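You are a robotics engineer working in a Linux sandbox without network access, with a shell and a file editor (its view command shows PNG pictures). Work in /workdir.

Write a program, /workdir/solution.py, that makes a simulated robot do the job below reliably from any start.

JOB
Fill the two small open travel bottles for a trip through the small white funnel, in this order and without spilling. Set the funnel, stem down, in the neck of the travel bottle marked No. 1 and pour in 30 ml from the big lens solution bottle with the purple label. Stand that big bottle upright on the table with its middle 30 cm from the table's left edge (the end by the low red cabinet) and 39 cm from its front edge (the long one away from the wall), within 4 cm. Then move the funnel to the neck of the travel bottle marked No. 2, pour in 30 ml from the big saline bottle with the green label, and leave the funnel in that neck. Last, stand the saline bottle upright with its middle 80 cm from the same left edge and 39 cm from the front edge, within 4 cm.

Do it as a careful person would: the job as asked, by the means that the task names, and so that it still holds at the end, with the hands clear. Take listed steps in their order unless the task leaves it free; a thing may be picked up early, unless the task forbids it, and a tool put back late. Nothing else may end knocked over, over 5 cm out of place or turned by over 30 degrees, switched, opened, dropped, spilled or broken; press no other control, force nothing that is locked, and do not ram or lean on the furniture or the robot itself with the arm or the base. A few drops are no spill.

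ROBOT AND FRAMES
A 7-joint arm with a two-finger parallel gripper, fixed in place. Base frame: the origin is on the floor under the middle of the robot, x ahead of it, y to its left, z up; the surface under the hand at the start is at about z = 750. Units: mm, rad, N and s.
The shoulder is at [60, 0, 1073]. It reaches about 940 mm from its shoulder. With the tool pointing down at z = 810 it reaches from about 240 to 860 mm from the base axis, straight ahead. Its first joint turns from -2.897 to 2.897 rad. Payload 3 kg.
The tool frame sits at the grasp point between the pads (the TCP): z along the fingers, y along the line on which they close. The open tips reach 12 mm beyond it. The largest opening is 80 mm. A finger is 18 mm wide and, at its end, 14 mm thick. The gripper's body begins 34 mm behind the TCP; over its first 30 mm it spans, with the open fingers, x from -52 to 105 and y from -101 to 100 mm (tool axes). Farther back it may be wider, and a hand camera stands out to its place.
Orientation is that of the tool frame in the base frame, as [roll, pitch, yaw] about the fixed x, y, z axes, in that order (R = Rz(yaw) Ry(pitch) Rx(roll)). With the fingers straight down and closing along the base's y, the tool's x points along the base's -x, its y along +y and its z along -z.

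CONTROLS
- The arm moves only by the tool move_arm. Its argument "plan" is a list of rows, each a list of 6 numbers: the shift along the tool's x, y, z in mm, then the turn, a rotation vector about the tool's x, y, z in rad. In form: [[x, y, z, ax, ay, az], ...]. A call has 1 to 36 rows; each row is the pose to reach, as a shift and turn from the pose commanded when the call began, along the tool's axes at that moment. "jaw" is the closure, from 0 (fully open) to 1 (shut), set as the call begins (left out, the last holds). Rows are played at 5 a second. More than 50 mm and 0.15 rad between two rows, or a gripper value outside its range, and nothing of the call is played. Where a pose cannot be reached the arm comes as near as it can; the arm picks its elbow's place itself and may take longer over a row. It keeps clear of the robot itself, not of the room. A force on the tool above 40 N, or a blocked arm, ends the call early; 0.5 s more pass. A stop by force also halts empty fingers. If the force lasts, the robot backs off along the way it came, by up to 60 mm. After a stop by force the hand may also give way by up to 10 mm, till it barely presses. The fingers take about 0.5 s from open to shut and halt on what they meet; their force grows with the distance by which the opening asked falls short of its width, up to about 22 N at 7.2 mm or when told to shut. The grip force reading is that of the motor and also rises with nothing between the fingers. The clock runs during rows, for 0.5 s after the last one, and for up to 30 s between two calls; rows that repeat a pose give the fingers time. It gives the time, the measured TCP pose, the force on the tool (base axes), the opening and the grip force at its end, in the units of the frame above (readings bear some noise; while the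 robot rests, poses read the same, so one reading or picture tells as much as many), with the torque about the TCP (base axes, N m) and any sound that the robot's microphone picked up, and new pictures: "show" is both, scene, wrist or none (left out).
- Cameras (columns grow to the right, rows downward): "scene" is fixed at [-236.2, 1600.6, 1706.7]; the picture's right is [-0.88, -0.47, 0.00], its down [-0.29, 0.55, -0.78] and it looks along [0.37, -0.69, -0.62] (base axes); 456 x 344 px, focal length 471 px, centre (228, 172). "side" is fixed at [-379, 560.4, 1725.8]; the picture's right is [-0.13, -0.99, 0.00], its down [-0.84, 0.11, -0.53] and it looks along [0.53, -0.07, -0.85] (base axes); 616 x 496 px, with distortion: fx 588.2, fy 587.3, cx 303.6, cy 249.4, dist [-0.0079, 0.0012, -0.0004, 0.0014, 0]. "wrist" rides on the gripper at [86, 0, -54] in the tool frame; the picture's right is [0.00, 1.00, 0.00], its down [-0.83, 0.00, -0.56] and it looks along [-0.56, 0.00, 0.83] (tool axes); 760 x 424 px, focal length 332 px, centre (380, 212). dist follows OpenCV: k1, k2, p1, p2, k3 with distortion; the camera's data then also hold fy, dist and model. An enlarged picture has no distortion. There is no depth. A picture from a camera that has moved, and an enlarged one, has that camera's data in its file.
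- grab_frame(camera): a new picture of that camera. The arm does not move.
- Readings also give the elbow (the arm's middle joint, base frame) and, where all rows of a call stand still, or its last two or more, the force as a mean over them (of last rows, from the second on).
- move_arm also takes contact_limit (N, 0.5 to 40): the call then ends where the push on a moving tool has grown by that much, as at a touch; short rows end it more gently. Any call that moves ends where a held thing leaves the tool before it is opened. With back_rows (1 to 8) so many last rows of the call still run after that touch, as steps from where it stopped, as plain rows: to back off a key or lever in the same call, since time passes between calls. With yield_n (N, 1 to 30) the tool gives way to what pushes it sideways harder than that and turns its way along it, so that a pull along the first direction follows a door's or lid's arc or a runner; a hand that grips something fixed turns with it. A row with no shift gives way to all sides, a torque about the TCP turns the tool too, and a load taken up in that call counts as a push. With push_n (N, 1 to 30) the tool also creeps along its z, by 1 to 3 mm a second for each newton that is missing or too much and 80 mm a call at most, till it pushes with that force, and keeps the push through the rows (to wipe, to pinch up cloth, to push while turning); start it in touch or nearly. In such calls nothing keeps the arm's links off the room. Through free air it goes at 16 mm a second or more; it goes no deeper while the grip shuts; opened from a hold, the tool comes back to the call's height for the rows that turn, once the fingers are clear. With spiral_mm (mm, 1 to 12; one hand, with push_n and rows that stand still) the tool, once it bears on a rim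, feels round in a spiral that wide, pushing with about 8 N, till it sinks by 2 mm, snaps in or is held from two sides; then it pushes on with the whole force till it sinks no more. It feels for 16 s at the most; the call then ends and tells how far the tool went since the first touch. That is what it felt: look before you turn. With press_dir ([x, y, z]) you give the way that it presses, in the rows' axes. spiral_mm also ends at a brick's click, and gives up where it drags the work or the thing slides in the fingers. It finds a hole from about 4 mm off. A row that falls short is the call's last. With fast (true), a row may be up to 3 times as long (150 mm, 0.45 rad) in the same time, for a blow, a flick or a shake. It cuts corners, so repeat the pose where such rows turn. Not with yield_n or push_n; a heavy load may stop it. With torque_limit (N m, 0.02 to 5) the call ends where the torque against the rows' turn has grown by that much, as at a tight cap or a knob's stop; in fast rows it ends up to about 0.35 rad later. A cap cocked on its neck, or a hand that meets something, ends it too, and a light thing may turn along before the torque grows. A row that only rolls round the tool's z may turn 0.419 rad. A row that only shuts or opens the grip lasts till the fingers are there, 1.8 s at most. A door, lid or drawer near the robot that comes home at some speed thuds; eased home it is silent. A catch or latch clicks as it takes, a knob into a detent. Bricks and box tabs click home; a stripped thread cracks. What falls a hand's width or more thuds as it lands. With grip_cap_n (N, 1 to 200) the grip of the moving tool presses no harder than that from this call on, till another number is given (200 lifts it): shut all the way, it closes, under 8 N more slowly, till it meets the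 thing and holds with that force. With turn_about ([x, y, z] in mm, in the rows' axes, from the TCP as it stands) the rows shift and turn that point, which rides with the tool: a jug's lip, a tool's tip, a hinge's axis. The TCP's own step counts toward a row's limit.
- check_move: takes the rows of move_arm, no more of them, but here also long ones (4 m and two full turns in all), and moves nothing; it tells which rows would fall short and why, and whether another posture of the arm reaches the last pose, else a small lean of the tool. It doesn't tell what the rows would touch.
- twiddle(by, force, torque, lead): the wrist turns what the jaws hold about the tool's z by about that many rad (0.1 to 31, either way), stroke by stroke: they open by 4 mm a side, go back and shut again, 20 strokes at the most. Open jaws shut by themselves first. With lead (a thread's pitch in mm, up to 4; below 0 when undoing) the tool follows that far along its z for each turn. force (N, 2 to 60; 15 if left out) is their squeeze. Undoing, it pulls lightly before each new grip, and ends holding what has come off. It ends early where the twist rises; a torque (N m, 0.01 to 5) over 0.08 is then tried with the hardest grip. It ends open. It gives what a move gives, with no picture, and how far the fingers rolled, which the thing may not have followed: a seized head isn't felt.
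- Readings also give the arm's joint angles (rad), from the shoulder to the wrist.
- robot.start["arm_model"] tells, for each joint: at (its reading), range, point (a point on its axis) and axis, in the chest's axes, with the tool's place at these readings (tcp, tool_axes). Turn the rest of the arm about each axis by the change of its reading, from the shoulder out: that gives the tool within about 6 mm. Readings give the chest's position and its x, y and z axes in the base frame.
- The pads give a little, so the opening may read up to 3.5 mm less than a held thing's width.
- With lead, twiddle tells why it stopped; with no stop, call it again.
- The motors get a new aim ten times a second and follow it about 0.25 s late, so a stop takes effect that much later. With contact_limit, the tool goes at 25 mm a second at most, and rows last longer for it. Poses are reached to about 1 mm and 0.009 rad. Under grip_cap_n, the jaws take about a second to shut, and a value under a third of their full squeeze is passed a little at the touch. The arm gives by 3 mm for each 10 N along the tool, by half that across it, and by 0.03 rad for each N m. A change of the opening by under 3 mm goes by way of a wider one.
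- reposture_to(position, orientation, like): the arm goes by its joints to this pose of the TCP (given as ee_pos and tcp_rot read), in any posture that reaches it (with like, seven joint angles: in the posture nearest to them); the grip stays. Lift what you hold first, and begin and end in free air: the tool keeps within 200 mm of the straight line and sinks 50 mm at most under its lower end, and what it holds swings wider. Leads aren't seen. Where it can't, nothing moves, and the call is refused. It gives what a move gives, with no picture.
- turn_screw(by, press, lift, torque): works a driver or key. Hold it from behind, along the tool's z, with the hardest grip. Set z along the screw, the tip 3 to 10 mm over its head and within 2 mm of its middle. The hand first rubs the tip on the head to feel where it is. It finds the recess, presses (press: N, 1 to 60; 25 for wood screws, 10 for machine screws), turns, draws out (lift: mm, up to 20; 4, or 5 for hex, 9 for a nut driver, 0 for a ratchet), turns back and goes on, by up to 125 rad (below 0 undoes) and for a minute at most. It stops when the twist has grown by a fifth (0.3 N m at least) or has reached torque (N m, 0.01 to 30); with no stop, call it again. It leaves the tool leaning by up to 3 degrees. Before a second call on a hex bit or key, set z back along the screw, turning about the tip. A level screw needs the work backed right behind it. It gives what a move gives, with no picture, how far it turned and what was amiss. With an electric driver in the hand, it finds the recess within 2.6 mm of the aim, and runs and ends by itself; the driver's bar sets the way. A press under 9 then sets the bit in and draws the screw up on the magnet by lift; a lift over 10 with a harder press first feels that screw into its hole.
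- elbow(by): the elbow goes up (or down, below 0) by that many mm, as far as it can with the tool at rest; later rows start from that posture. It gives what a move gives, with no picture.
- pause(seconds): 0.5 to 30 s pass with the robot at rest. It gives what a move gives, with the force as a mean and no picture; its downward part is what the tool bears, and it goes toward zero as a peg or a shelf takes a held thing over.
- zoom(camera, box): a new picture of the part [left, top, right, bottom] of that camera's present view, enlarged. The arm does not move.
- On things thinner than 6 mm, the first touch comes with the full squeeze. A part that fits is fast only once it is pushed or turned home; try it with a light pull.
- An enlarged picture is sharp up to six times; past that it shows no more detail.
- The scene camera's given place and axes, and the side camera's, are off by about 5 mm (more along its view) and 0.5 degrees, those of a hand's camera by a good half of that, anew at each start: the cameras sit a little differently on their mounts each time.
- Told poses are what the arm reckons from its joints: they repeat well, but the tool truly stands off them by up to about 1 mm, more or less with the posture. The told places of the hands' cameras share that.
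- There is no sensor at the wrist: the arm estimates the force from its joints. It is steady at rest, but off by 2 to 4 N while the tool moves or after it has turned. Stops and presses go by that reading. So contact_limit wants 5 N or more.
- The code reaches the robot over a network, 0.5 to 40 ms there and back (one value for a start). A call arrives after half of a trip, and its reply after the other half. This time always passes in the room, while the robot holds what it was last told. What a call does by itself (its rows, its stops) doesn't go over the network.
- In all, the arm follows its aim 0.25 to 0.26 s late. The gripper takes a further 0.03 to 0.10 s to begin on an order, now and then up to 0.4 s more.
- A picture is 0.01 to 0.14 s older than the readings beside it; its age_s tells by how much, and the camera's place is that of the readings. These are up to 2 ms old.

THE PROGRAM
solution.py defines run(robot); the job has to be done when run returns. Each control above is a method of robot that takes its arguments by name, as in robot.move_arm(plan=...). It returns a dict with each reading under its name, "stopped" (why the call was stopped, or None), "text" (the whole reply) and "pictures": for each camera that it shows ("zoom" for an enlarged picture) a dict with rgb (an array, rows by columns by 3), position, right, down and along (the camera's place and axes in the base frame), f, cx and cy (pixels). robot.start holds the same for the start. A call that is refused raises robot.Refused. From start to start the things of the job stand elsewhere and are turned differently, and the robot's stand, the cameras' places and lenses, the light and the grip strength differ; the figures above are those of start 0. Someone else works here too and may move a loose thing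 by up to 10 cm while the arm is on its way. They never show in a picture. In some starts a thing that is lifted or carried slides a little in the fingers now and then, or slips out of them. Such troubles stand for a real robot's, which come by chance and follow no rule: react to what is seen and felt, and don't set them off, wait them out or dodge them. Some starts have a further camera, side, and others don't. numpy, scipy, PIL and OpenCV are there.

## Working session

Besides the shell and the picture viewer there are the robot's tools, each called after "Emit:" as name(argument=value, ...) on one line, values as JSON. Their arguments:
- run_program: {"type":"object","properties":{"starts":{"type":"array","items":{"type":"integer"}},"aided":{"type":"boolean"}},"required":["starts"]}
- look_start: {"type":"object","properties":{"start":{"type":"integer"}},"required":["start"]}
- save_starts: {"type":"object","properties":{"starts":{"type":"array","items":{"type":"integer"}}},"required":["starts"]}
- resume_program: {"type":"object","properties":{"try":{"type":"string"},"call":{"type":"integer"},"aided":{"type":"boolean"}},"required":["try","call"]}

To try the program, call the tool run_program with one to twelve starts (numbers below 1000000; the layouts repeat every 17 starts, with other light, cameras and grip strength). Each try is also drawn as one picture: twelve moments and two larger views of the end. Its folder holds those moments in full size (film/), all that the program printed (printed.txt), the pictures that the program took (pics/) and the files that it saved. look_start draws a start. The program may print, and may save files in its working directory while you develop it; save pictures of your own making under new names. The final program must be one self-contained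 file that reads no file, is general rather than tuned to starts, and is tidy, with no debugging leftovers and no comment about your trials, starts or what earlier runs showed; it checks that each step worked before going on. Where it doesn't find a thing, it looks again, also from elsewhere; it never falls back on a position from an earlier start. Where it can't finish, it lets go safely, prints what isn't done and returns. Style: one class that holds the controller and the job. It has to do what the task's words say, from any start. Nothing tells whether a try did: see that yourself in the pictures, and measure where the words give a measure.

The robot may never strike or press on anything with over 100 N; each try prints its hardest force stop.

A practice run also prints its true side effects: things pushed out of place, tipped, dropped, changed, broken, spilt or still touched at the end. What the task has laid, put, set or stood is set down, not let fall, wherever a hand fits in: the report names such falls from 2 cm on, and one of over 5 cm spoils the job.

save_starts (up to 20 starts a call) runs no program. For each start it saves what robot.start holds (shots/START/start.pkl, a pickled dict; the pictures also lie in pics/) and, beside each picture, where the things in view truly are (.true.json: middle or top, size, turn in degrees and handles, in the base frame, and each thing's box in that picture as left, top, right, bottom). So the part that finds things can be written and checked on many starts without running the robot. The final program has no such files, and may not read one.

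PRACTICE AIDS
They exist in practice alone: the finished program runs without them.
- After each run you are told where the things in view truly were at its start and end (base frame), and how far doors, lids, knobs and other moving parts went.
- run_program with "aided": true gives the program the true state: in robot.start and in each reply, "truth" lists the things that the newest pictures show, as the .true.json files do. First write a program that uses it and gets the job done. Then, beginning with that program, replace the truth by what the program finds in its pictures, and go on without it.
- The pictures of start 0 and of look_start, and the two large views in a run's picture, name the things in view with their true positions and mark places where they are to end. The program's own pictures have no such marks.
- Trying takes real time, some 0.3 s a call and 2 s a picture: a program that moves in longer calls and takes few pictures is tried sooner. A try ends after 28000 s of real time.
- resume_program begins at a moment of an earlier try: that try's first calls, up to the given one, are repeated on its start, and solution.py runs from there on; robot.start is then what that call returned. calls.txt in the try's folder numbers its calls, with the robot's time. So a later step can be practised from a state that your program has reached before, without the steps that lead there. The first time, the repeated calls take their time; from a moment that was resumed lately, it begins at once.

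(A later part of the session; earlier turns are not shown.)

Emit:
run_program(starts=[21,26,27,28,29,30,31,32,33,34], aided=true)

```text
start 21: the program ran to its end; ended at 2065 s after 1763 calls; force stops 0; side effects: none; picture: runs/020_start21/film.png
truly, at the start (base frame, mm): small funnel middle [410.0, 200.0, 782.0], turned -90.0 degrees; travel bottle middle [550.0, 224.0, 790.0], turned -90.0 degrees; lens solution bottle middle [533.0, 489.0, 828.0], turned 121.0 degrees; table top [715.0, 280.0, 750.0], turned -90.0 degrees; travel bottle middle [547.0, 167.0, 790.0], turned -165.0 degrees; saline bottle middle [475.0, 59.0, 828.0], turned -17.0 degrees; dosing cup middle [410.0, 200.0, 771.0], turned -90.0 degrees
truly, at the end (base frame, mm): small funnel middle [409.0, 200.0, 782.0], turned 15.0 degrees; travel bottle middle [559.0, 249.0, 790.0], turned -84.0 degrees; lens solution bottle middle [533.0, 489.0, 828.0], turned 121.0 degrees; table top [715.0, 280.0, 750.0], turned -90.0 degrees; travel bottle middle [547.0, 167.0, 790.0], turned -165.0 degrees; saline bottle middle [475.0, 59.0, 828.0], turned -17.0 degrees; dosing cup middle [410.0, 200.0, 771.0], turned -90.0 degrees
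truly, parts that move: lens solution bottle flip lid turns from 0 (shut) to 150 (open) degrees: -0 at the start, -0 to -0 on the way, -0 at the end; saline bottle flip lid turns from 0 (shut) to 150 (open) degrees: -0 at the start, -0 to -0 on the way, -0 at the end
Setback: the funnel's stem is beside travel bottle No. 1
Setback: the funnel's stem does not go into travel bottle No. 1
Setback: the funnel's stem does not go into travel bottle No. 1
Setback: the funnel's stem does not go into travel bottle No. 1
Setback: the funnel's stem does not go into travel bottle No. 1
Setback: the funnel's stem does not go into travel bottle No. 1
Setback: the funnel's stem is beside travel bottle No. 1
Setback: the funnel's stem is beside travel bottle No. 1
Setback: the funnel's stem does not go into travel bottle No. 1
Setback: the funnel's stem does not go into travel bottle No. 1
Setback: the funnel's stem does not go into travel bottle No. 1
Setback: the funnel's stem is beside travel bottle No. 1
Setback: the funnel's stem is beside travel bottle No. 1
Setback: the funnel's stem does not go into travel bottle No. 1
Not done: travel bottle No. 1 has 0 of its 30 ml; the lens solution bottle is not at its place; travel bottle No. 2 has 0 of its 30 ml; the saline bottle is not at its place; the funnel is not in travel bottle No. 2
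filled [0. 0.]

start 26: the program ran to its end; ended at 618 s after 330 calls; force stops 0; side effects: none; picture: runs/020_start26/film.png
truly, at the start (base frame, mm): small funnel middle [255.0, 467.0, 782.0], turned -45.0 degrees; travel bottle middle [279.0, 694.0, 790.0], turned 33.0 degrees; lens solution bottle middle [190.0, 762.0, 828.0], turned 113.0 degrees; table top [414.0, 739.0, 750.0], turned -45.0 degrees; travel bottle middle [416.0, 566.0, 790.0], turned -142.0 degrees; saline bottle middle [491.0, 427.0, 828.0], turned -139.0 degrees; dosing cup middle [255.0, 467.0, 771.0], turned -45.0 degrees
truly, at the end (base frame, mm): small funnel middle [417.0, 567.0, 833.0], turned 128.0 degrees; travel bottle middle [280.0, 694.0, 790.0], turned 33.0 degrees; lens solution bottle middle [233.0, 821.0, 828.0], turned 126.0 degrees; table top [414.0, 739.0, 750.0], turned -45.0 degrees; travel bottle middle [417.0, 567.0, 790.0], turned -142.0 degrees; saline bottle middle [603.0, 466.0, 828.0], turned -149.0 degrees; dosing cup middle [254.0, 467.0, 771.0], turned -45.0 degrees; travel bottle cap middle [656.0, 741.0, 761.0], turned -45.0 degrees
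truly, parts that move: saline bottle flip lid turns from 0 (shut) to 150 (open) degrees: -0 at the start, -0 to -0 on the way, -0 at the end; lens solution bottle flip lid turns from 0 (shut) to 150 (open) degrees: -0 at the start, -0 to -0 on the way, -0 at the end
Setback: the arm was stopped: stopped in row 13: the held thing left the tool; the commanded pose is now the measured one
filled [29.2 30.5]

start 27: the program ran to its end; ended at 451 s after 232 calls; force stops 0; side effects: none; picture: runs/020_start27/film.png
truly, at the start (base frame, mm): small funnel middle [184.0, 467.0, 782.0], turned -45.0 degrees; travel bottle middle [189.0, 627.0, 790.0], turned 59.0 degrees; lens solution bottle middle [93.0, 687.0, 828.0], turned -45.0 degrees; table top [343.0, 739.0, 750.0], turned -45.0 degrees; travel bottle middle [295.0, 507.0, 790.0], turned 78.0 degrees; saline bottle middle [336.0, 405.0, 828.0], turned 99.0 degrees
truly, at the end (base frame, mm): small funnel middle [295.0, 507.0, 833.0], turned -41.0 degrees; travel bottle middle [189.0, 627.0, 790.0], turned 59.0 degrees; lens solution bottle middle [180.0, 819.0, 828.0], turned -16.0 degrees; table top [343.0, 739.0, 750.0], turned -45.0 degrees; travel bottle middle [295.0, 507.0, 790.0], turned 79.0 degrees; saline bottle middle [532.0, 466.0, 828.0], turned 56.0 degrees; dosing cup middle [184.0, 467.0, 771.0], turned -45.0 degrees; travel bottle cap middle [539.0, 695.0, 761.0], turned -45.0 degrees; travel bottle cap middle [595.0, 638.0, 761.0], turned -45.0 degrees; lens solution bottle flip lid middle [439.0, 794.0, 771.0], turned to -0.0 degrees (shut 0.0, open 150.0); lens solution bottle cap middle [440.0, 794.0, 759.0], turned -45.0 degrees; saline bottle flip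 lid middle [383.0, 850.0, 771.0], turned to -0.0 degrees (shut 0.0, open 150.0); saline bottle cap middle [383.0, 850.0, 759.0], turned -45.0 degrees
truly, parts that move: saline bottle flip lid turns from 0 (shut) to 150 (open) degrees: -0 at the start, -0 to -0 on the way, -0 at the end; lens solution bottle flip lid turns from 0 (shut) to 150 (open) degrees: -0 at the start, -0 to -0 on the way, -0 at the end
filled [29.4 30. ]

start 28: the program ran to its end; ended at 1114 s after 674 calls; force stops 0; side effects: none; picture: runs/020_start28/film.png
truly, at the start (base frame, mm): small funnel middle [184.0, 467.0, 782.0], turned -45.0 degrees; travel bottle middle [190.0, 687.0, 790.0], turned -95.0 degrees; lens solution bottle middle [84.0, 800.0, 828.0], turned 139.0 degrees; table top [343.0, 739.0, 750.0], turned -45.0 degrees; travel bottle middle [237.0, 610.0, 790.0], turned 97.0 degrees; saline bottle middle [419.0, 388.0, 828.0], turned -161.0 degrees; dosing cup middle [184.0, 467.0, 771.0], turned -45.0 degrees
truly, at the end (base frame, mm): small funnel middle [237.0, 610.0, 833.0], turned 96.0 degrees; travel bottle middle [188.0, 686.0, 790.0], turned -95.0 degrees; lens solution bottle middle [164.0, 818.0, 828.0], turned 157.0 degrees; table top [343.0, 739.0, 750.0], turned -45.0 degrees; travel bottle middle [237.0, 610.0, 790.0], turned 96.0 degrees; saline bottle middle [533.0, 466.0, 828.0], turned -173.0 degrees; dosing cup middle [184.0, 467.0, 771.0], turned -45.0 degrees; travel bottle cap middle [584.0, 740.0, 761.0], turned -45.0 degrees
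truly, parts that move: saline bottle flip lid turns from 0 (shut) to 150 (open) degrees: -0 at the start, -0 to -0 on the way, -0 at the end; lens solution bottle flip lid turns from 0 (shut) to 150 (open) degrees: -0 at the start, -0 to -0 on the way, -0 at the end
Setback: the funnel's stem is beside travel bottle No. 1
Setback: the funnel's stem does not go into travel bottle No. 1
Setback: the lens solution bottle has slid too far in the fingers
Setback: the funnel is not to be seen in the bottle's neck
filled [30.5 30.9]

start 29: the program ran to its end; ended at 920 s after 598 calls; force stops 0; side effects: none; picture: runs/020_start29/film.png
truly, at the start (base frame, mm): small funnel middle [410.0, 100.0, 782.0], turned -90.0 degrees; travel bottle middle [532.0, 101.0, 790.0], turned 18.0 degrees; lens solution bottle middle [522.0, 276.0, 828.0], turned 37.0 degrees; table top [715.0, 180.0, 750.0], turned -90.0 degrees; travel bottle middle [529.0, 15.0, 790.0], turned 61.0 degrees; saline bottle middle [466.0, -149.0, 828.0], turned -51.0 degrees
truly, at the end (base frame, mm): small funnel middle [529.0, 15.0, 833.0], turned 91.0 degrees; travel bottle middle [534.0, 105.0, 790.0], turned 20.0 degrees; lens solution bottle middle [655.0, 357.0, 828.0], turned 68.0 degrees; table top [715.0, 180.0, 750.0], turned -90.0 degrees; travel bottle middle [529.0, 15.0, 790.0], turned 61.0 degrees; saline bottle middle [656.0, -142.0, 828.0], turned -155.0 degrees; dosing cup middle [410.0, 100.0, 771.0], turned -90.0 degrees; travel bottle cap middle [824.0, 10.0, 761.0], turned -90.0 degrees; travel bottle cap middle [824.0, -70.0, 761.0], turned -90.0 degrees; lens solution bottle flip lid middle [824.0, 150.0, 771.0], turned to -0.0 degrees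 (shut 0.0, open 150.0); lens solution bottle cap middle [824.0, 150.0, 759.0], turned -90.0 degrees; saline bottle flip lid middle [824.0, 230.0, 771.0], turned to -0.0 degrees (shut 0.0, open 150.0)
truly, parts that move: lens solution bottle flip lid turns from 0 (shut) to 150 (open) degrees: -0 at the start, -0 to -0 on the way, -0 at the end; saline bottle flip lid turns from 0 (shut) to 150 (open) degrees: -0 at the start, -0 to -0 on the way, -0 at the end
Setback: the funnel's stem does not go into travel bottle No. 1
Setback: the funnel's stem does not go into travel bottle No. 1
filled [29.8 29.8]

start 30: the program ran to its end; ended at 727 s after 419 calls; force stops 0; side effects: none; picture: runs/020_start30/film.png
truly, at the start (base frame, mm): small funnel middle [410.0, 150.0, 782.0], turned -90.0 degrees; travel bottle middle [574.0, 102.0, 790.0], turned 136.0 degrees; lens solution bottle middle [563.0, 302.0, 828.0], turned -17.0 degrees; table top [715.0, 230.0, 750.0], turned -90.0 degrees; travel bottle middle [586.0, 40.0, 790.0], turned -90.0 degrees; saline bottle middle [511.0, -61.0, 828.0], turned 108.0 degrees
truly, at the end (base frame, mm): small funnel middle [586.0, 40.0, 837.0], turned -42.0 degrees; travel bottle middle [580.0, 101.0, 790.0], turned 136.0 degrees; lens solution bottle middle [657.0, 404.0, 828.0], turned 51.0 degrees; table top [715.0, 230.0, 750.0], turned -90.0 degrees; travel bottle middle [586.0, 40.0, 790.0], turned -90.0 degrees; saline bottle middle [657.0, -94.0, 828.0], turned 42.0 degrees; dosing cup middle [410.0, 150.0, 771.0], turned -90.0 degrees; travel bottle cap middle [886.0, 60.0, 761.0], turned -90.0 degrees
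truly, parts that move: lens solution bottle flip lid turns from 0 (shut) to 150 (open) degrees: -0 at the start, -0 to -0 on the way, -0 at the end; saline bottle flip lid turns from 0 (shut) to 150 (open) degrees: -0 at the start, -0 to -0 on the way, -0 at the end
Setback: the saline bottle has slid too far in the fingers
filled [30.5 31.3]

start 31: the program ran to its end; ended at 1127 s after 554 calls; force stops 0; side effects: saline tipped; spilled 158 ml or g; saline was dropped, not set down; something was spilt; picture: runs/020_start31/film.png
truly, at the start (base frame, mm): small funnel middle [410.0, 100.0, 782.0], turned -90.0 degrees; travel bottle middle [530.0, 227.0, 790.0], turned -160.0 degrees; lens solution bottle middle [491.0, 320.0, 828.0], turned -90.0 degrees; table top [715.0, 180.0, 750.0], turned -90.0 degrees; travel bottle middle [517.0, 32.0, 790.0], turned 32.0 degrees; saline bottle middle [466.0, -85.0, 828.0], turned -5.0 degrees
truly, at the end (base frame, mm): small funnel middle [517.0, 32.0, 833.0], turned -178.0 degrees; travel bottle middle [530.0, 227.0, 790.0], turned -160.0 degrees; lens solution bottle middle [657.0, 352.0, 828.0], turned -74.0 degrees; table top [715.0, 180.0, 750.0], turned -90.0 degrees; travel bottle middle [517.0, 32.0, 790.0], turned 32.0 degrees; saline bottle middle [765.0, -152.0, 784.0], turned -90.0 degrees; dosing cup middle [410.0, 100.0, 771.0], turned -90.0 degrees; travel bottle cap middle [811.0, 10.0, 761.0], turned -90.0 degrees; lens solution bottle flip lid middle [811.0, 150.0, 771.0], turned to -0.0 degrees (shut 0.0, open 150.0); travel bottle cap middle [811.0, -70.0, 761.0], turned -90.0 degrees; lens solution bottle cap middle [811.0, 150.0, 759.0], turned -90.0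 degrees; saline bottle flip lid middle [811.0, 230.0, 771.0], turned to -0.0 degrees (shut 0.0, open 150.0); saline bottle cap middle [811.0, 230.0, 759.0], turned -90.0 degrees
truly, parts that move: lens solution bottle flip lid turns from 0 (shut) to 150 (open) degrees: -0 at the start, -0 to -0 on the way, -0 at the end; saline bottle flip lid turns from 0 (shut) to 150 (open) degrees: -0 at the start, -0 to -0 on the way, -0 at the end
Setback: the level in the saline bottle is not seen
Setback: the saline bottle has slid too far in the fingers
Setback: the saline bottle is not seen in the fingers
Setback: there is no free way to grasp the saline bottle
Setback: there is no free way to grasp the saline bottle
Setback: the saline bottle is not where it was
Setback: the saline bottle is not where it was
Setback: there is no free way to grasp the saline bottle
Setback: there is no free way to grasp the saline bottle
Setback: the saline bottle is not where it was
Setback: there is no free way to grasp the saline bottle
Setback: the saline bottle is not where it was
Setback: there is no free way to grasp the saline bottle
Setback: there is no free way to grasp the saline bottle
Not done: travel bottle No. 2 has 29 of its 30 ml; the saline bottle is not at its place
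filled [30.  28.6]

start 32: the program ran to its end; ended at 1504 s after 1149 calls; force stops 0; side effects: none; picture: runs/020_start32/film.png
truly, at the start (base frame, mm): small funnel middle [431.0, -148.0, 782.0], turned -135.0 degrees; travel bottle middle [672.0, -139.0, 790.0], turned 150.0 degrees; lens solution bottle middle [756.0, -26.0, 828.0], turned 158.0 degrees; table top [704.0, -307.0, 750.0], turned -135.0 degrees; travel bottle middle [516.0, -312.0, 790.0], turned 69.0 degrees; saline bottle middle [387.0, -347.0, 828.0], turned -176.0 degrees; microfibre cloth middle [248.0, -661.0, 753.0], its own corners [[243.0, -540.0, 753.0], [130.0, -662.0, 753.0], [251.0, -777.0, 753.0], [364.0, -655.0, 753.0]], 100% lying open
truly, at the end (base frame, mm): small funnel middle [520.0, -314.0, 833.0], turned 71.0 degrees; travel bottle middle [677.0, -141.0, 790.0], turned 150.0 degrees; lens solution bottle middle [783.0, -144.0, 828.0], turned 132.0 degrees; table top [704.0, -307.0, 750.0], turned -135.0 degrees; travel bottle middle [520.0, -314.0, 790.0], turned 71.0 degrees; saline bottle middle [431.0, -496.0, 828.0], turned -158.0 degrees; dosing cup middle [431.0, -148.0, 771.0], turned -135.0 degrees; travel bottle cap middle [708.0, -552.0, 761.0], turned -135.0 degrees
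truly, parts that move: lens solution bottle flip lid turns from 0 (shut) to 150 (open) degrees: -0 at the start, -0 to -0 on the way, -0 at the end; saline bottle flip lid turns from 0 (shut) to 150 (open) degrees: -0 at the start, -0 to -0 on the way, -0 at the end
Setback: the funnel's stem does not go into travel bottle No. 1
Setback: the funnel's stem does not go into travel bottle No. 1
Setback: the funnel's stem does not go into travel bottle No. 2
Setback: the funnel's stem does not go into travel bottle No. 2
Setback: the funnel's stem does not go into travel bottle No. 2
filled [30.3 29.1]

start 33: the program ran to its end; ended at 1982 s after 1591 calls; force stops 0; side effects: none; picture: runs/020_start33/film.png
truly, at the start (base frame, mm): small funnel middle [410.0, 200.0, 782.0], turned -90.0 degrees; travel bottle middle [531.0, 172.0, 790.0], turned -103.0 degrees; lens solution bottle middle [541.0, 361.0, 828.0], turned 140.0 degrees; table top [715.0, 280.0, 750.0], turned -90.0 degrees; travel bottle middle [531.0, 38.0, 790.0], turned -83.0 degrees; saline bottle middle [501.0, -143.0, 828.0], turned 95.0 degrees
truly, at the end (base frame, mm): small funnel middle [531.0, 38.0, 833.0], turned -23.0 degrees; travel bottle middle [540.0, 185.0, 790.0], turned -100.0 degrees; lens solution bottle middle [654.0, 450.0, 828.0], turned 147.0 degrees; table top [715.0, 280.0, 750.0], turned -90.0 degrees; travel bottle middle [531.0, 38.0, 790.0], turned -83.0 degrees; saline bottle middle [656.0, -48.0, 828.0], turned 129.0 degrees; dosing cup middle [410.0, 200.0, 771.0], turned -90.0 degrees; travel bottle cap middle [850.0, 79.0, 761.0], turned -90.0 degrees; lens solution bottle flip lid middle [850.0, 219.0, 771.0], turned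 to -0.0 degrees (shut 0.0, open 150.0); lens solution bottle cap middle [850.0, 219.0, 759.0], turned -90.0 degrees; travel bottle cap middle [850.0, -1.0, 761.0], turned -90.0 degrees; saline bottle flip lid middle [850.0, 298.0, 771.0], turned to -0.0 degrees (shut 0.0, open 150.0)
truly, parts that move: lens solution bottle flip lid turns from 0 (shut) to 150 (open) degrees: -0 at the start, -0 to -0 on the way, -0 at the end; saline bottle flip lid turns from 0 (shut) to 150 (open) degrees: -0 at the start, -0 to -0 on the way, -0 at the end
Setback: the funnel's stem does not go into travel bottle No. 1
Setback: the funnel's stem does not go into travel bottle No. 1
Setback: the funnel's stem does not go into travel bottle No. 1
Setback: the funnel's stem does not go into travel bottle No. 1
Setback: the funnel's stem does not go into travel bottle No. 1
Setback: the funnel's stem does not go into travel bottle No. 1
Setback: the funnel's stem does not go into travel bottle No. 1
Setback: there is no free way to carry the funnel
Setback: the funnel's stem does not go into travel bottle No. 1
Setback: the funnel's stem is beside travel bottle No. 2
filled [29.4 29.5]

start 34: the program ran to its end; ended at 2251 s after 1983 calls; force stops 0; side effects: none; picture: runs/020_start34/film.png
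truly, at the start (base frame, mm): small funnel middle [184.0, 467.0, 782.0], turned -45.0 degrees; travel bottle middle [277.0, 598.0, 790.0], turned 99.0 degrees; lens solution bottle middle [188.0, 655.0, 828.0], turned 118.0 degrees; table top [343.0, 739.0, 750.0], turned -45.0 degrees; travel bottle middle [328.0, 519.0, 790.0], turned 16.0 degrees; saline bottle middle [487.0, 279.0, 828.0], turned 48.0 degrees
truly, at the end (base frame, mm): small funnel middle [184.0, 464.0, 783.0], turned 180.0 degrees; travel bottle middle [285.0, 628.0, 790.0], turned 100.0 degrees; lens solution bottle middle [188.0, 655.0, 828.0], turned 118.0 degrees; table top [343.0, 739.0, 750.0], turned -45.0 degrees; travel bottle middle [328.0, 519.0, 790.0], turned 16.0 degrees; saline bottle middle [487.0, 279.0, 828.0], turned 48.0 degrees; dosing cup middle [184.0, 467.0, 771.0], turned -45.0 degrees
truly, parts that move: saline bottle flip lid turns from 0 (shut) to 150 (open) degrees: -0 at the start, -0 to -0 on the way, -0 at the end; lens solution bottle flip lid turns from 0 (shut) to 150 (open) degrees: -0 at the start, -0 to -0 on the way, -0 at the end
Setback: the funnel's stem does not go into travel bottle No. 1
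Setback: the travel bottle No. 1 is not where it was
Setback: the funnel's stem does not go into travel bottle No. 1
Setback: the funnel's stem does not go into travel bottle No. 1
Setback: the funnel's stem does not go into travel bottle No. 1
Setback: the funnel's stem does not go into travel bottle No. 1
Setback: the funnel's stem does not go into travel bottle No. 1
Setback: the funnel's stem is beside travel bottle No. 1
Setback: the funnel's stem does not go into travel bottle No. 1
Setback: the funnel's stem does not go into travel bottle No. 1
Setback: the funnel's stem is beside travel bottle No. 1
Setback: the funnel's stem does not go into travel bottle No. 1
Setback: the funnel's stem does not go into travel bottle No. 1
Setback: the funnel's stem is beside travel bottle No. 1
Not done: travel bottle No. 1 has 0 of its 30 ml; the lens solution bottle is not at its place; travel bottle No. 2 has 0 of its 30 ml; the saline bottle is not at its place; the funnel is not in travel bottle No. 2
filled [0. 0.]
```

```bash
cd /workdir; ls; ls runs | tail -15; wc -l dev/core.py
```

```text
dev
pics
runs
shots
solution.py
start0
017_start24
017_start25
017_start3
018_start21
019_start21
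020_start21
020_start26
020_start27
020_start28
020_start29
020_start30
020_start31
020_start32
020_start33
020_start34
1250 dev/core.py
```

```bash
cd /workdir; sed -n 1,420p dev/core.py
```

```text
"""Fills two travel bottles through a funnel and stands the big bottles on their places.

Lengths are in mm, angles in rad, volumes in ml. Poses are 4 x 4 matrices in the base frame.
"""
import warnings
from itertools import combinations, product

import cv2
import numpy as np
from scipy.ndimage import gaussian_filter1d
from scipy.optimize import brentq, least_squares, minimize
from scipy.spatial.transform import Rotation

X, Y, UP = np.eye(3)


class BottleFiller:
    DOSE, DOSE_SLACK, PLACE_SLACK, ROUNDS = 30.0, 0.9, 30.0, 14
    # Big bottle, travel bottle, and the big bottle's place from the table's left and front edges.
    ORDERS = (("lens solution bottle", "travel bottle No. 1", (300, 390)),
              ("saline bottle", "travel bottle No. 2", (800, 390)))
    KINDS = {"lens solution bottle": "big", "saline bottle": "big", "travel bottle No. 1": "small",
             "travel bottle No. 2": "small", "funnel": "funnel", "cup": "cup"}
    TABLE = (1340, 760)

    # Convex parts of each kind of thing, as (height, radius) along its axis; holes have a radius below 0.
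    SHAPES = {
        "big": ([(0.3, 30.5), (3, 33.5), (113, 33.5), (119.5, 32), (125, 27.5), (130, 20), (133.3, 12.5)],
                [(133, 11.6), (153, 11.6), (157, 11)], [(140, 13.7), (141, 13.7)]),
        "small": ([(0.3, 15.9), (1.5, 16.8), (52.5, 16.8), (56, 15.7), (59.5, 12.7), (62.3, 9.3)],
                  [(62, 9.4), (79.5, 9.2)], [(64.2, 11.4), (65.2, 11.4)]),
        "funnel": ([(25, 5.8), (51, 25), (56, 25.3)], [(0, 5.1), (25, 5.8)]),
        "mouth": ([(0, 9.2)], [(0, -8.0)])}
    # Outline points for the search: (degrees round the axis from the camera, height, radius).
    MARKS = {
        "big": [(90, z, 33.5) for z in (10, 40, 70, 100, 113)]
        + [(90, 150, 11.6), (125, 116, 33), (145, 120, 31.5), (150, 157, 11), (15, 2, 33), (50, 2, 33)],
        "small": [(90, z, 16.8) for z in (10, 25, 40, 51)]
        + [(90, 70, 9.3), (90, 78, 9.2), (130, 53, 16.6), (135, 79.5, 9.2), (165, 79.5, 9.2),
           (15, 1, 16.5), (50, 1, 16.5)],
        "funnel": [(a, 56, 25.3) for a in range(90, 180, 20)] + [(a, 51, 25) for a in range(10, 90, 20)]}
    # Upright cylinders that enclose each kind, as (radius, height).
    BULK = {"big": ((34, 126), (15, 158)), "small": ((17, 60), (12, 80)), "funnel": ((26, 56),),
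            "cup": ((21, 42),)}
    # The sticker's right end and the strokes of the digits, round and down the bottle.
    FRAME = [(-9, -4.1), (0, -4.1), (0, 4.1), (-9, 4.1)]
    DIGITS = ([(-3.8, -0.5), (-2.7, -1.2), (-3.2, 2.1)],
              [(-4.5, -0.4), (-3.7, -1.1), (-2.8, -0.8), (-2.9, 0.2), (-4.7, 2), (-3.6, 1.8), (-2.6, 1.9)])
    # Views of the table: the point looked at (along, across), heading and dip in degrees, distance.
    OVERVIEWS = ((880, 270, 20, 60, 430), (600, 270, 0, 50, 430), (560, 250, 90, 75, 450),
                 (250, 200, 150, 58, 480), (560, 270, 185, 50, 430), (620, 280, 250, 80, 400))

    # Balls that enclose the fingers, the gripper's body, the camera and the wrist, in the tool frame.
    HAND = np.array(
        [(0, side * y, z, r) for side in (-1, 1) for y, z, r in ((47, 3, 10), (52, -12, 12), (62, -26, 14))]
        + [(x, y, z, 13) for x in (-39, -8, 22) for y in np.linspace(-89, 89, 7) for z in (-47, -90)]
        + [(x, y, z, 13) for x in (60, 93) for y in (-12, 12) for z in (-50, -75)]
        + [(0, 0, z, 54) for z in (-125, -165, -207, -240)])

    FUNNEL_HEIGHT, SMALL_HEIGHT, BIG_HEIGHT = 56.0, 79.5, 157.0
    IN_CUP, IN_NECK, RIM_DEPTH = 4.0, 57.0, 4.0
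    GRIP_HEIGHT, GRIP_DEPTH, CARRY = 88.0, 5.0, 130.0
    BIG_BORE, SMALL_BORE, WALL, LIP = 32.7, 16.3, 0.8, 10.2
    # The flow in ml/s for each squared ml over the lip, and the further tilt that it needs to start.
    WEIR, CLING = 0.016, 0.021

    def __init__(self, robot):
        self.robot = robot
        model = robot.start["arm_model"]
        chest = np.array(robot.start["chest position"])
        self.zero, self.limits = np.array(model["at"]), np.array(model["range"])
        self.pivots = np.array(model["point"]) + chest
        self.axes = self.unit(np.array(model["axis"]))
        axes = Rotation.from_matrix(np.array(model["tool_axes"]).T).as_matrix()
        self.tool_at_zero = self.pose(np.array(model["tcp"]) + chest, axes)
        self.mount = np.zeros(6)
        self.table, self.edges_seen = None, False
        self.places, self.strangers, self.full = {}, [], {}
        self.filled = {small: 0.0 for _, small, _ in self.ORDERS}
        self.held = self.in_hand = self.taken_from = None
        self.setbacks, self.chance = 0, np.random.default_rng(0)
        self.note(robot.start)
        self.lens = robot.grab_frame(camera="wrist")["pictures"]["wrist"]
        self.camera = np.linalg.inv(self.tool) @ self.camera_pose(self.lens)

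    # ---------------------------------------------------------------- geometry

    @staticmethod
    def unit(v):
        return v / (np.linalg.norm(v, axis=-1, keepdims=True) + 1e-12)

    @staticmethod
    def pose(position, axes=np.eye(3)):
        position = np.asarray(position, float)
        out = np.zeros(np.broadcast_shapes(position.shape[:-1], axes.shape[:-2]) + (4, 4))
        out[..., :3, :3], out[..., :3, 3], out[..., 3, 3] = axes, position, 1
        return out

    @staticmethod
    def turn(axis, angle):
        vector = np.asarray(angle, float)[..., None] * axis
        return Rotation.from_rotvec(vector.reshape(-1, 3)).as_matrix().reshape(vector.shape + (3,))

    @staticmethod
    def turn_vector(axes):
        return Rotation.from_matrix(axes.reshape(-1, 3, 3)).as_rotvec().reshape(axes.shape[:-1])

    @staticmethod
    def apply(pose, point):
        return np.einsum("...ij,...j->...i", pose[..., :3, :3], point) + pose[..., :3, 3]

    def shifted(self, pose, by):
        return self.pose(pose[..., :3, 3] + by, pose[..., :3, :3])

    def between(self, start, end, shares):
        """Poses on the straight way from start to end; the shares form the first axis."""
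        step = np.linalg.inv(start) @ end
        shares = shares.reshape((-1,) + (1,) * (step.ndim - 2))
        return start @ self.pose(shares[..., None] * step[..., :3, 3],
                                 self.turn(self.turn_vector(step[..., :3, :3]), shares))

    def span(self, start, end):
        """The longest shift and the widest turn between poses."""
        step = np.linalg.inv(start) @ end
        return (np.linalg.norm(step[..., :3, 3], axis=-1).max(),
                np.linalg.norm(self.turn_vector(step[..., :3, :3]), axis=-1).max())

    def facing(self, heading, dip):
        """Tool axes with the fingers pointing along a heading, dip below level, camera on top."""
        return self.turn(UP, heading) @ self.turn(Y, dip) @ np.array([UP, -Y, X])

    def on_table(self, along, across):
        return self.apply(self.table, np.stack(np.broadcast_arrays(along, across, 0.0), -1))

    # ---------------------------------------------------------------- arm model

    def kinematics(self, q):
        """Tool poses, joint points and joint axes for rows of joint angles."""
        axes, shift = np.tile(np.eye(3), (len(q), 1, 1)), np.zeros((len(q), 3))
        points, directions = [], []
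        for pivot, axis, angle in zip(self.pivots, self.axes, (q - self.zero).T):
            points.append(axes @ pivot + shift)
            directions.append(axes @ axis)
            axes = axes @ self.turn(axis, angle)
            shift = points[-1] - axes @ pivot
        return self.pose(shift, axes) @ self.tool_at_zero, np.stack(points, 1), np.stack(directions, 1)

    def reach(self, q, goal, rounds, centring=0.0):
        """Joint angles that bring the tool to the goals, and what is left of the way."""
        middle, half = self.limits.mean(1), np.diff(self.limits)[:, 0] / 2
        for count in range(rounds):
            tool, points, axes = self.kinematics(q)
            error = np.c_[(goal[..., :3, 3] - tool[:, :3, 3]) / 300,
                          self.turn_vector(goal[..., :3, :3] @ tool[:, :3, :3].swapaxes(1, 2))]
            effect = np.concatenate([np.cross(axes, tool[:, None, :3, 3] - points) / 300, axes], 2)
            inverse = effect @ np.linalg.inv(effect.swapaxes(1, 2) @ effect + 1e-3 * np.eye(6))
            drift = -centring * (count < 0.7 * rounds) * ((q - middle) / half) ** 3
            step = drift + np.einsum("nij,nj->ni", inverse, error - np.einsum("nij,ni->nj", effect, drift))
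            step /= np.maximum(1, np.abs(step).max(1, keepdims=True) / 0.4)
            q = np.clip(q + step, *self.limits.T)
        return q, np.abs(error).max(1)

    def postures(self, goals):
        """Postures that reach the goals, and for each the index of its goal."""
        seeds = np.array([(-swivel, 0.2, swivel, 2, wrist, 1.4, roll) for swivel, wrist, roll in
                          product((-0.5, 0, 0.5), (-1.8, 0, 1.8), (-2.1, 0.5))])
        index = np.repeat(np.arange(len(goals)), len(seeds))
        offset = goals[index, :2, 3] - self.pivots[1, :2]
        q = np.tile(seeds, (len(goals), 1))
        q[:, 0] += np.arctan2(offset[:, 1], offset[:, 0])
        q, error = self.reach(q, goals[index], 30, centring=0.15)
        good = np.flatnonzero((error < 0.005) & (np.abs(q[:, 2]) < 1.3))
        good = good[np.unique(np.c_[index, np.round(q / 0.4)][good], axis=0, return_index=True)[1]]
        return q[good], index[good]

    def balls(self, q, load):
        """Centres and radii of balls that enclose the arm, the hand and the load."""
        tool, points, axes = self.kinematics(q)
        rigid = self.HAND if load is None else np.r_[self.HAND, load]
        elbow, wrist, wrist_axis = points[:, 3], points[:, 5], axes[:, 5]
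        links = [elbow + share * (wrist - elbow) for share in (0.3, 0.6, 0.8, 1)]
        links += [wrist + 55 * wrist_axis, wrist - 55 * wrist_axis]
        centres = np.concatenate([np.stack(links, 1), self.apply(tool[:, None], rigid[:, :3])], 1)
        return centres, np.r_[85, 85, 75, 62, 62, 62, rigid[:, 3]]

    def load_balls(self, name, in_hand):
        if name is None:
            return None
        if name == "funnel":
            balls = np.array([(0, 0, 6, 7), (0, 0, 22, 9), (0, 0, 46, 27)], float)
        else:
            balls = np.array([(0, 0, z, 34) for z in (34, 70, 105)] + [(0, 0, 146, 15)]
                             + [(24 * np.cos(a), 24 * np.sin(a), 10, 11) for a in np.arange(8) * np.pi / 4])
        return np.c_[self.apply(in_hand, balls[:, :3]), balls[:, 3]]

    def clearance(self, q, load=None, ignore=()):
        """The least distance from the arm and its load to the room."""
        centres, radii = self.balls(q, load)
        local = self.apply(np.linalg.inv(self.table), centres)
        floor = local[..., 2] - radii - 12
        back_strip = np.maximum(550 - local[..., 1], local[..., 2] - 250) - radii
        wall = self.TABLE[1] - local[..., 1] - radii
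        own = len(radii) - (0 if load is None else len(load))
        gaps = [floor[:, :own].min(1), back_strip.min(1), wall.min(1)]
        things = [(place, self.KINDS[name]) for name, place in self.places.items() if name not in ignore]
        cylinders = [(place, *size) for place, kind in things + self.strangers for size in self.BULK[kind]]
        for place, radius, height in cylinders + [(self.pivots[1], 110, 80)]:
            aside = np.hypot(centres[..., 0] - place[0], centres[..., 1] - place[1]) - radius
            above = centres[..., 2] - place[2] - height
            gaps.append((np.hypot(np.maximum(aside, 0), np.maximum(above, 0)) - radii).min(1))
        return np.min(gaps, 0)

    def strain(self, q):
        """A cost that grows near the ends of the joints' ranges."""
        margin = np.minimum(q - self.limits[:, 0], self.limits[:, 1] - q)
        return (np.maximum(0, 1 - margin / 0.6) ** 2).sum(1) + 100 * (margin.min(1) < 0.04)

    def rehearse(self, q, keys, load=None, ignore=()):
        """Follows straight ways through the key poses in the model; gives end postures and costs."""
        worst = np.zeros(len(q))
        for start, end in zip(keys, keys[1:]):
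            length, angle = self.span(start, end)
            steps = int(max(length / 35, angle / 0.15)) + 1
            for goal in self.between(start, end, np.arange(1, steps + 1) / steps):
                before = q
                q, error = self.reach(q, goal, 3)
                gap = self.clearance(q, load, ignore)
                cost = (self.strain(q) + 3 * np.maximum(0, 1 - gap / 35) ** 2 + 100 * (gap < 3)
                        + 100 * (error > 0.03) + 10 * np.maximum(0, np.abs(q - before).max(1) - 0.25))
                worst = np.maximum(worst, cost)
        return q, worst

    def best(self, cost, count, what):
        """The cheapest choices that work; after repeated setbacks, chance brings in other ones."""
        order = np.argsort(cost + 0.8 * (self.setbacks > 1) * self.chance.random(len(cost)))[:count]
        order = order[cost[order] < 100]
        if not len(order):
            raise RuntimeError(f"there is no free way to {what}")
        return order

    # ---------------------------------------------------------------- motion

    def note(self, reply):
        self.reply = reply
        self.tool = self.pose(reply["ee_pos"], Rotation.from_euler("xyz", reply["tcp_rot"]).as_matrix())
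        self.q = np.array(reply["joint angles"])

    def check(self, reply):
        self.note(reply)
        if reply["stopped"]:
            raise RuntimeError(f"the arm was stopped: {reply['stopped']}")

    def play(self, poses, **options):
        steps = np.linalg.inv(self.tool) @ np.array(poses)
        rows = np.c_[steps[:, :3, 3], self.turn_vector(steps[:, :3, :3])]
        reply = self.robot.move_arm(plan=rows.tolist(), **options)
        (self.note if "contact_limit" in options else self.check)(reply)

    def move(self, *goals, speed=160, spin=0.5, **options):
        """Goes straight to each goal in turn, easing in and out."""
        for goal in goals:
            length, angle = self.span(self.tool, goal)
            rows = min(35, int(7.5 * max(length / speed, angle / spin)) + 2)
            shares = np.r_[np.arange(1, rows + 1) / rows, 1]
            self.play(self.between(self.tool, goal, shares ** 2 * (3 - 2 * shares)), **options)
            if not self.reply["stopped"] and self.span(self.tool, goal)[0] > 15:
                raise RuntimeError("the arm fell short of a pose")

    def nudge(self, *shifts, **options):
        """Shifts the commanded pose by each vector in turn, resting at the end."""
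        way = np.cumsum(np.repeat(shifts, 4, 0) / 4, 0)
        self.play(self.shifted(self.tool, np.r_[way, way[-1:]]), **options)

    def grip(self, gap, force=200):
        self.play([self.tool] * 5, jaw=1 - gap / 80, grip_cap_n=force)

    def release(self, place):
        """Lets go by degrees, so that the thing stays at its place and does not go along with a finger."""
        self.grip(0, force=4)
        self.places[self.held], self.held = place, None
        self.grip(self.reply["finger_gap"] + 4)
        self.grip(80)

    def lowest(self, q):
        centres, radii = self.balls(q, self.load_balls(self.held, self.in_hand))
        return (centres[..., 2] - radii).min(1) - self.table[2, 3]

    def travel(self, goal, posture):
        """Goes to a pose in a posture: straight if that works, else by the joints above all things."""
        load = self.load_balls(self.held, self.in_hand)
        end, cost = self.rehearse(self.q[None], [self.tool, goal], load)
        if cost[0] < 2 and np.abs(end - posture).max() < 0.7:
            return self.move(goal, speed=240, spin=0.7)
        for height in np.arange(0, 301, 50) + self.BIG_HEIGHT + 60:
            ends = np.array([self.q, posture])
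            lifts = np.maximum(0, height - self.lowest(ends))[:, None] * UP
            tops = self.shifted(np.array([self.tool, goal]), lifts)
            ends, error = self.reach(ends, tops, 12)
            if error.max() < 0.01 and self.clearance(np.linspace(*ends, 24), load).min() > 50:
                break
        else:
            raise RuntimeError("there is no free way for the arm")
        if lifts[0].any():
            self.move(tops[0])
        self.reposture(ends[1])
        self.move(goal)

    def reposture(self, posture, splits=3):
        """Goes to a posture by the joints, in halves where the robot finds the way too long."""
        goal, middle = self.kinematics(np.array([posture, (self.q + posture) / 2]))[0]
        bow = middle[:3, 3] - (goal + self.tool)[:3, 3] / 2
        if splits == 0 or (np.linalg.norm(bow) < 120 and bow[2] > -30):
            with warnings.catch_warnings(action="ignore"):
                angles = Rotation.from_matrix(goal[:3, :3]).as_euler("xyz")
            try:
                return self.check(self.robot.reposture_to(
                    position=goal[:3, 3].tolist(), orientation=angles.tolist(), like=posture.tolist()))
            except self.robot.Refused:
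                if splits == 0:
                    raise RuntimeError("the arm cannot change its posture") from None
        self.reposture((self.q + posture) / 2, splits - 1)
        self.reposture(posture, splits - 1)

    # ---------------------------------------------------------------- cameras

    @staticmethod
    def project(view, points):
        offset = np.asarray(points, float) - view["position"]
        depth = offset @ view["along"]
        depth = np.where(depth > 1, depth, np.nan)
        return np.stack([view["cx"] + view["f"] * (offset @ view["right"]) / depth,
                         view["cy"] + view["f"] * (offset @ view["down"]) / depth], -1)

    @staticmethod
    def cast(view, pixels, height):
        rays = ((pixels[..., :1] - view["cx"]) * view["right"]
                + (pixels[..., 1:] - view["cy"]) * view["down"]) / view["f"] + view["along"]
        return view["position"] + rays * (height - view["position"][2]) / rays[..., 2:]

    @staticmethod
    def lookup(image, pixels):
        """The image's values at rows of pixels; NaN outside it."""
        grid = np.atleast_3d(np.nan_to_num(pixels - 0.5, nan=-9).astype(np.float32))
        grid = grid.reshape(-1, pixels.shape[-2], 2)
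        values = cv2.remap(image, grid, None, cv2.INTER_LINEAR, borderValue=(np.nan,) * 4)
        return values.reshape(pixels.shape[:-1] + image.shape[2:])

    @staticmethod
    def remount(view, mount):
        """The view with its camera shifted and turned from the place that the robot told."""
        told = view["told"]
        right, down, along = (told[:3, :3] @ Rotation.from_rotvec(mount[3:6]).as_matrix()).T
        return dict(view, position=told[:3, 3] + told[:3, :3] @ mount[:3], right=right, down=down, along=along)

    @staticmethod
    def develop(picture):
        """Adds a smoothed picture, its blue share (clear and white things on wood) and a wood mask."""
        smooth = cv2.GaussianBlur(picture["rgb"].astype(np.float32), (0, 0), 0.6) + 1
        red, green, blue = smooth.transpose(2, 0, 1)
        wood = (green > 0.35 * red) & (green < 0.78 * red) & (blue < 0.62 * green) & (red > 45)
        return dict(picture, smooth=smooth, blue=1.3 * blue / np.median(red), wood=wood.astype(np.float32))

    def camera_pose(self, view):
        axes = Rotation.from_matrix(np.c_[view["right"], view["down"], view["along"]])
        return self.pose(view["position"], axes.as_matrix())

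    def take_in(self, picture):
        """Develops a wrist picture, whose camera tells the tool's pose more finely than the readings do."""
        told = self.camera_pose(picture)
        self.tool = told @ np.linalg.inv(self.camera)
        return self.remount(dict(self.develop(picture), told=told), self.mount)

    def snap(self):
        return self.take_in(self.robot.grab_frame(camera="wrist")["pictures"]["wrist"])

    def wrist_view(self):
        """Where the wrist camera is now, without a new picture."""
        return self.remount(dict(self.lens, told=self.tool @ self.camera), self.mount)

    def in_view(self, point):
        pixel = self.project(self.wrist_view(), point)
        return ((pixel > 10) & (pixel + 10 < self.lens["rgb"].shape[1::-1])).all()

    def close_up(self, point, radius):
        """An enlarged wrist picture of what lies within radius of a point."""
        if not self.in_view(point):
            raise RuntimeError("a thing is out of the camera's view")
        view = self.wrist_view()
        centre, half = self.project(view, point), radius * view["f"] / ((point - view["position"]) @ view["along"])
        box = np.r_[np.maximum(centre - half, 0), np.minimum(centre + half, view["rgb"].shape[1::-1])]
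        return self.take_in(self.robot.zoom(camera="wrist", box=box.astype(int).tolist())["pictures"]["zoom"])

    def aim(self, point, heading, dip, distance):
        """Points the wrist camera at a point from above; False if the arm cannot stand there."""
        view = self.wrist_view()
        camera = self.apply(np.linalg.inv(self.tool), view["position"])
        squint = np.arccos(view["along"] @ self.tool[:3, 2])
        axes = self.facing(heading + np.pi, np.pi - dip - squint)
        goal = self.pose(point - distance * self.facing(heading, dip)[:, 2] - axes @ camera, axes)
        q, _ = self.postures(goal[None])
        if not len(q):
            return False
        gap = self.clearance(q, self.load_balls(self.held, self.in_hand))
        cost = self.strain(q) + 100 * (gap < 20) + 0.1 * np.abs(q - self.q).sum(1) + np.abs(q[:, 4]) * 0.3
        if cost.min() >= 100:
            return False
        self.travel(goal, q[cost.argmin()])
        return True

    def heading(self, degrees):
        """A heading given from the table's length, in the base frame."""
        return np.radians(degrees) + np.arctan2(self.table[1, 0], self.table[0, 0])

    # ---------------------------------------------------------------- the table

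    def wood_share(self, views, points):
        """From +1 where all views show wood to -1 where none does; 0 where none sees the point."""
        votes = np.array([self.lookup(view["wood"], self.project(view, points)) for view in views])
        return np.nansum(2 * votes - 1, 0) / np.maximum(1, np.isfinite(votes).sum(0))
```

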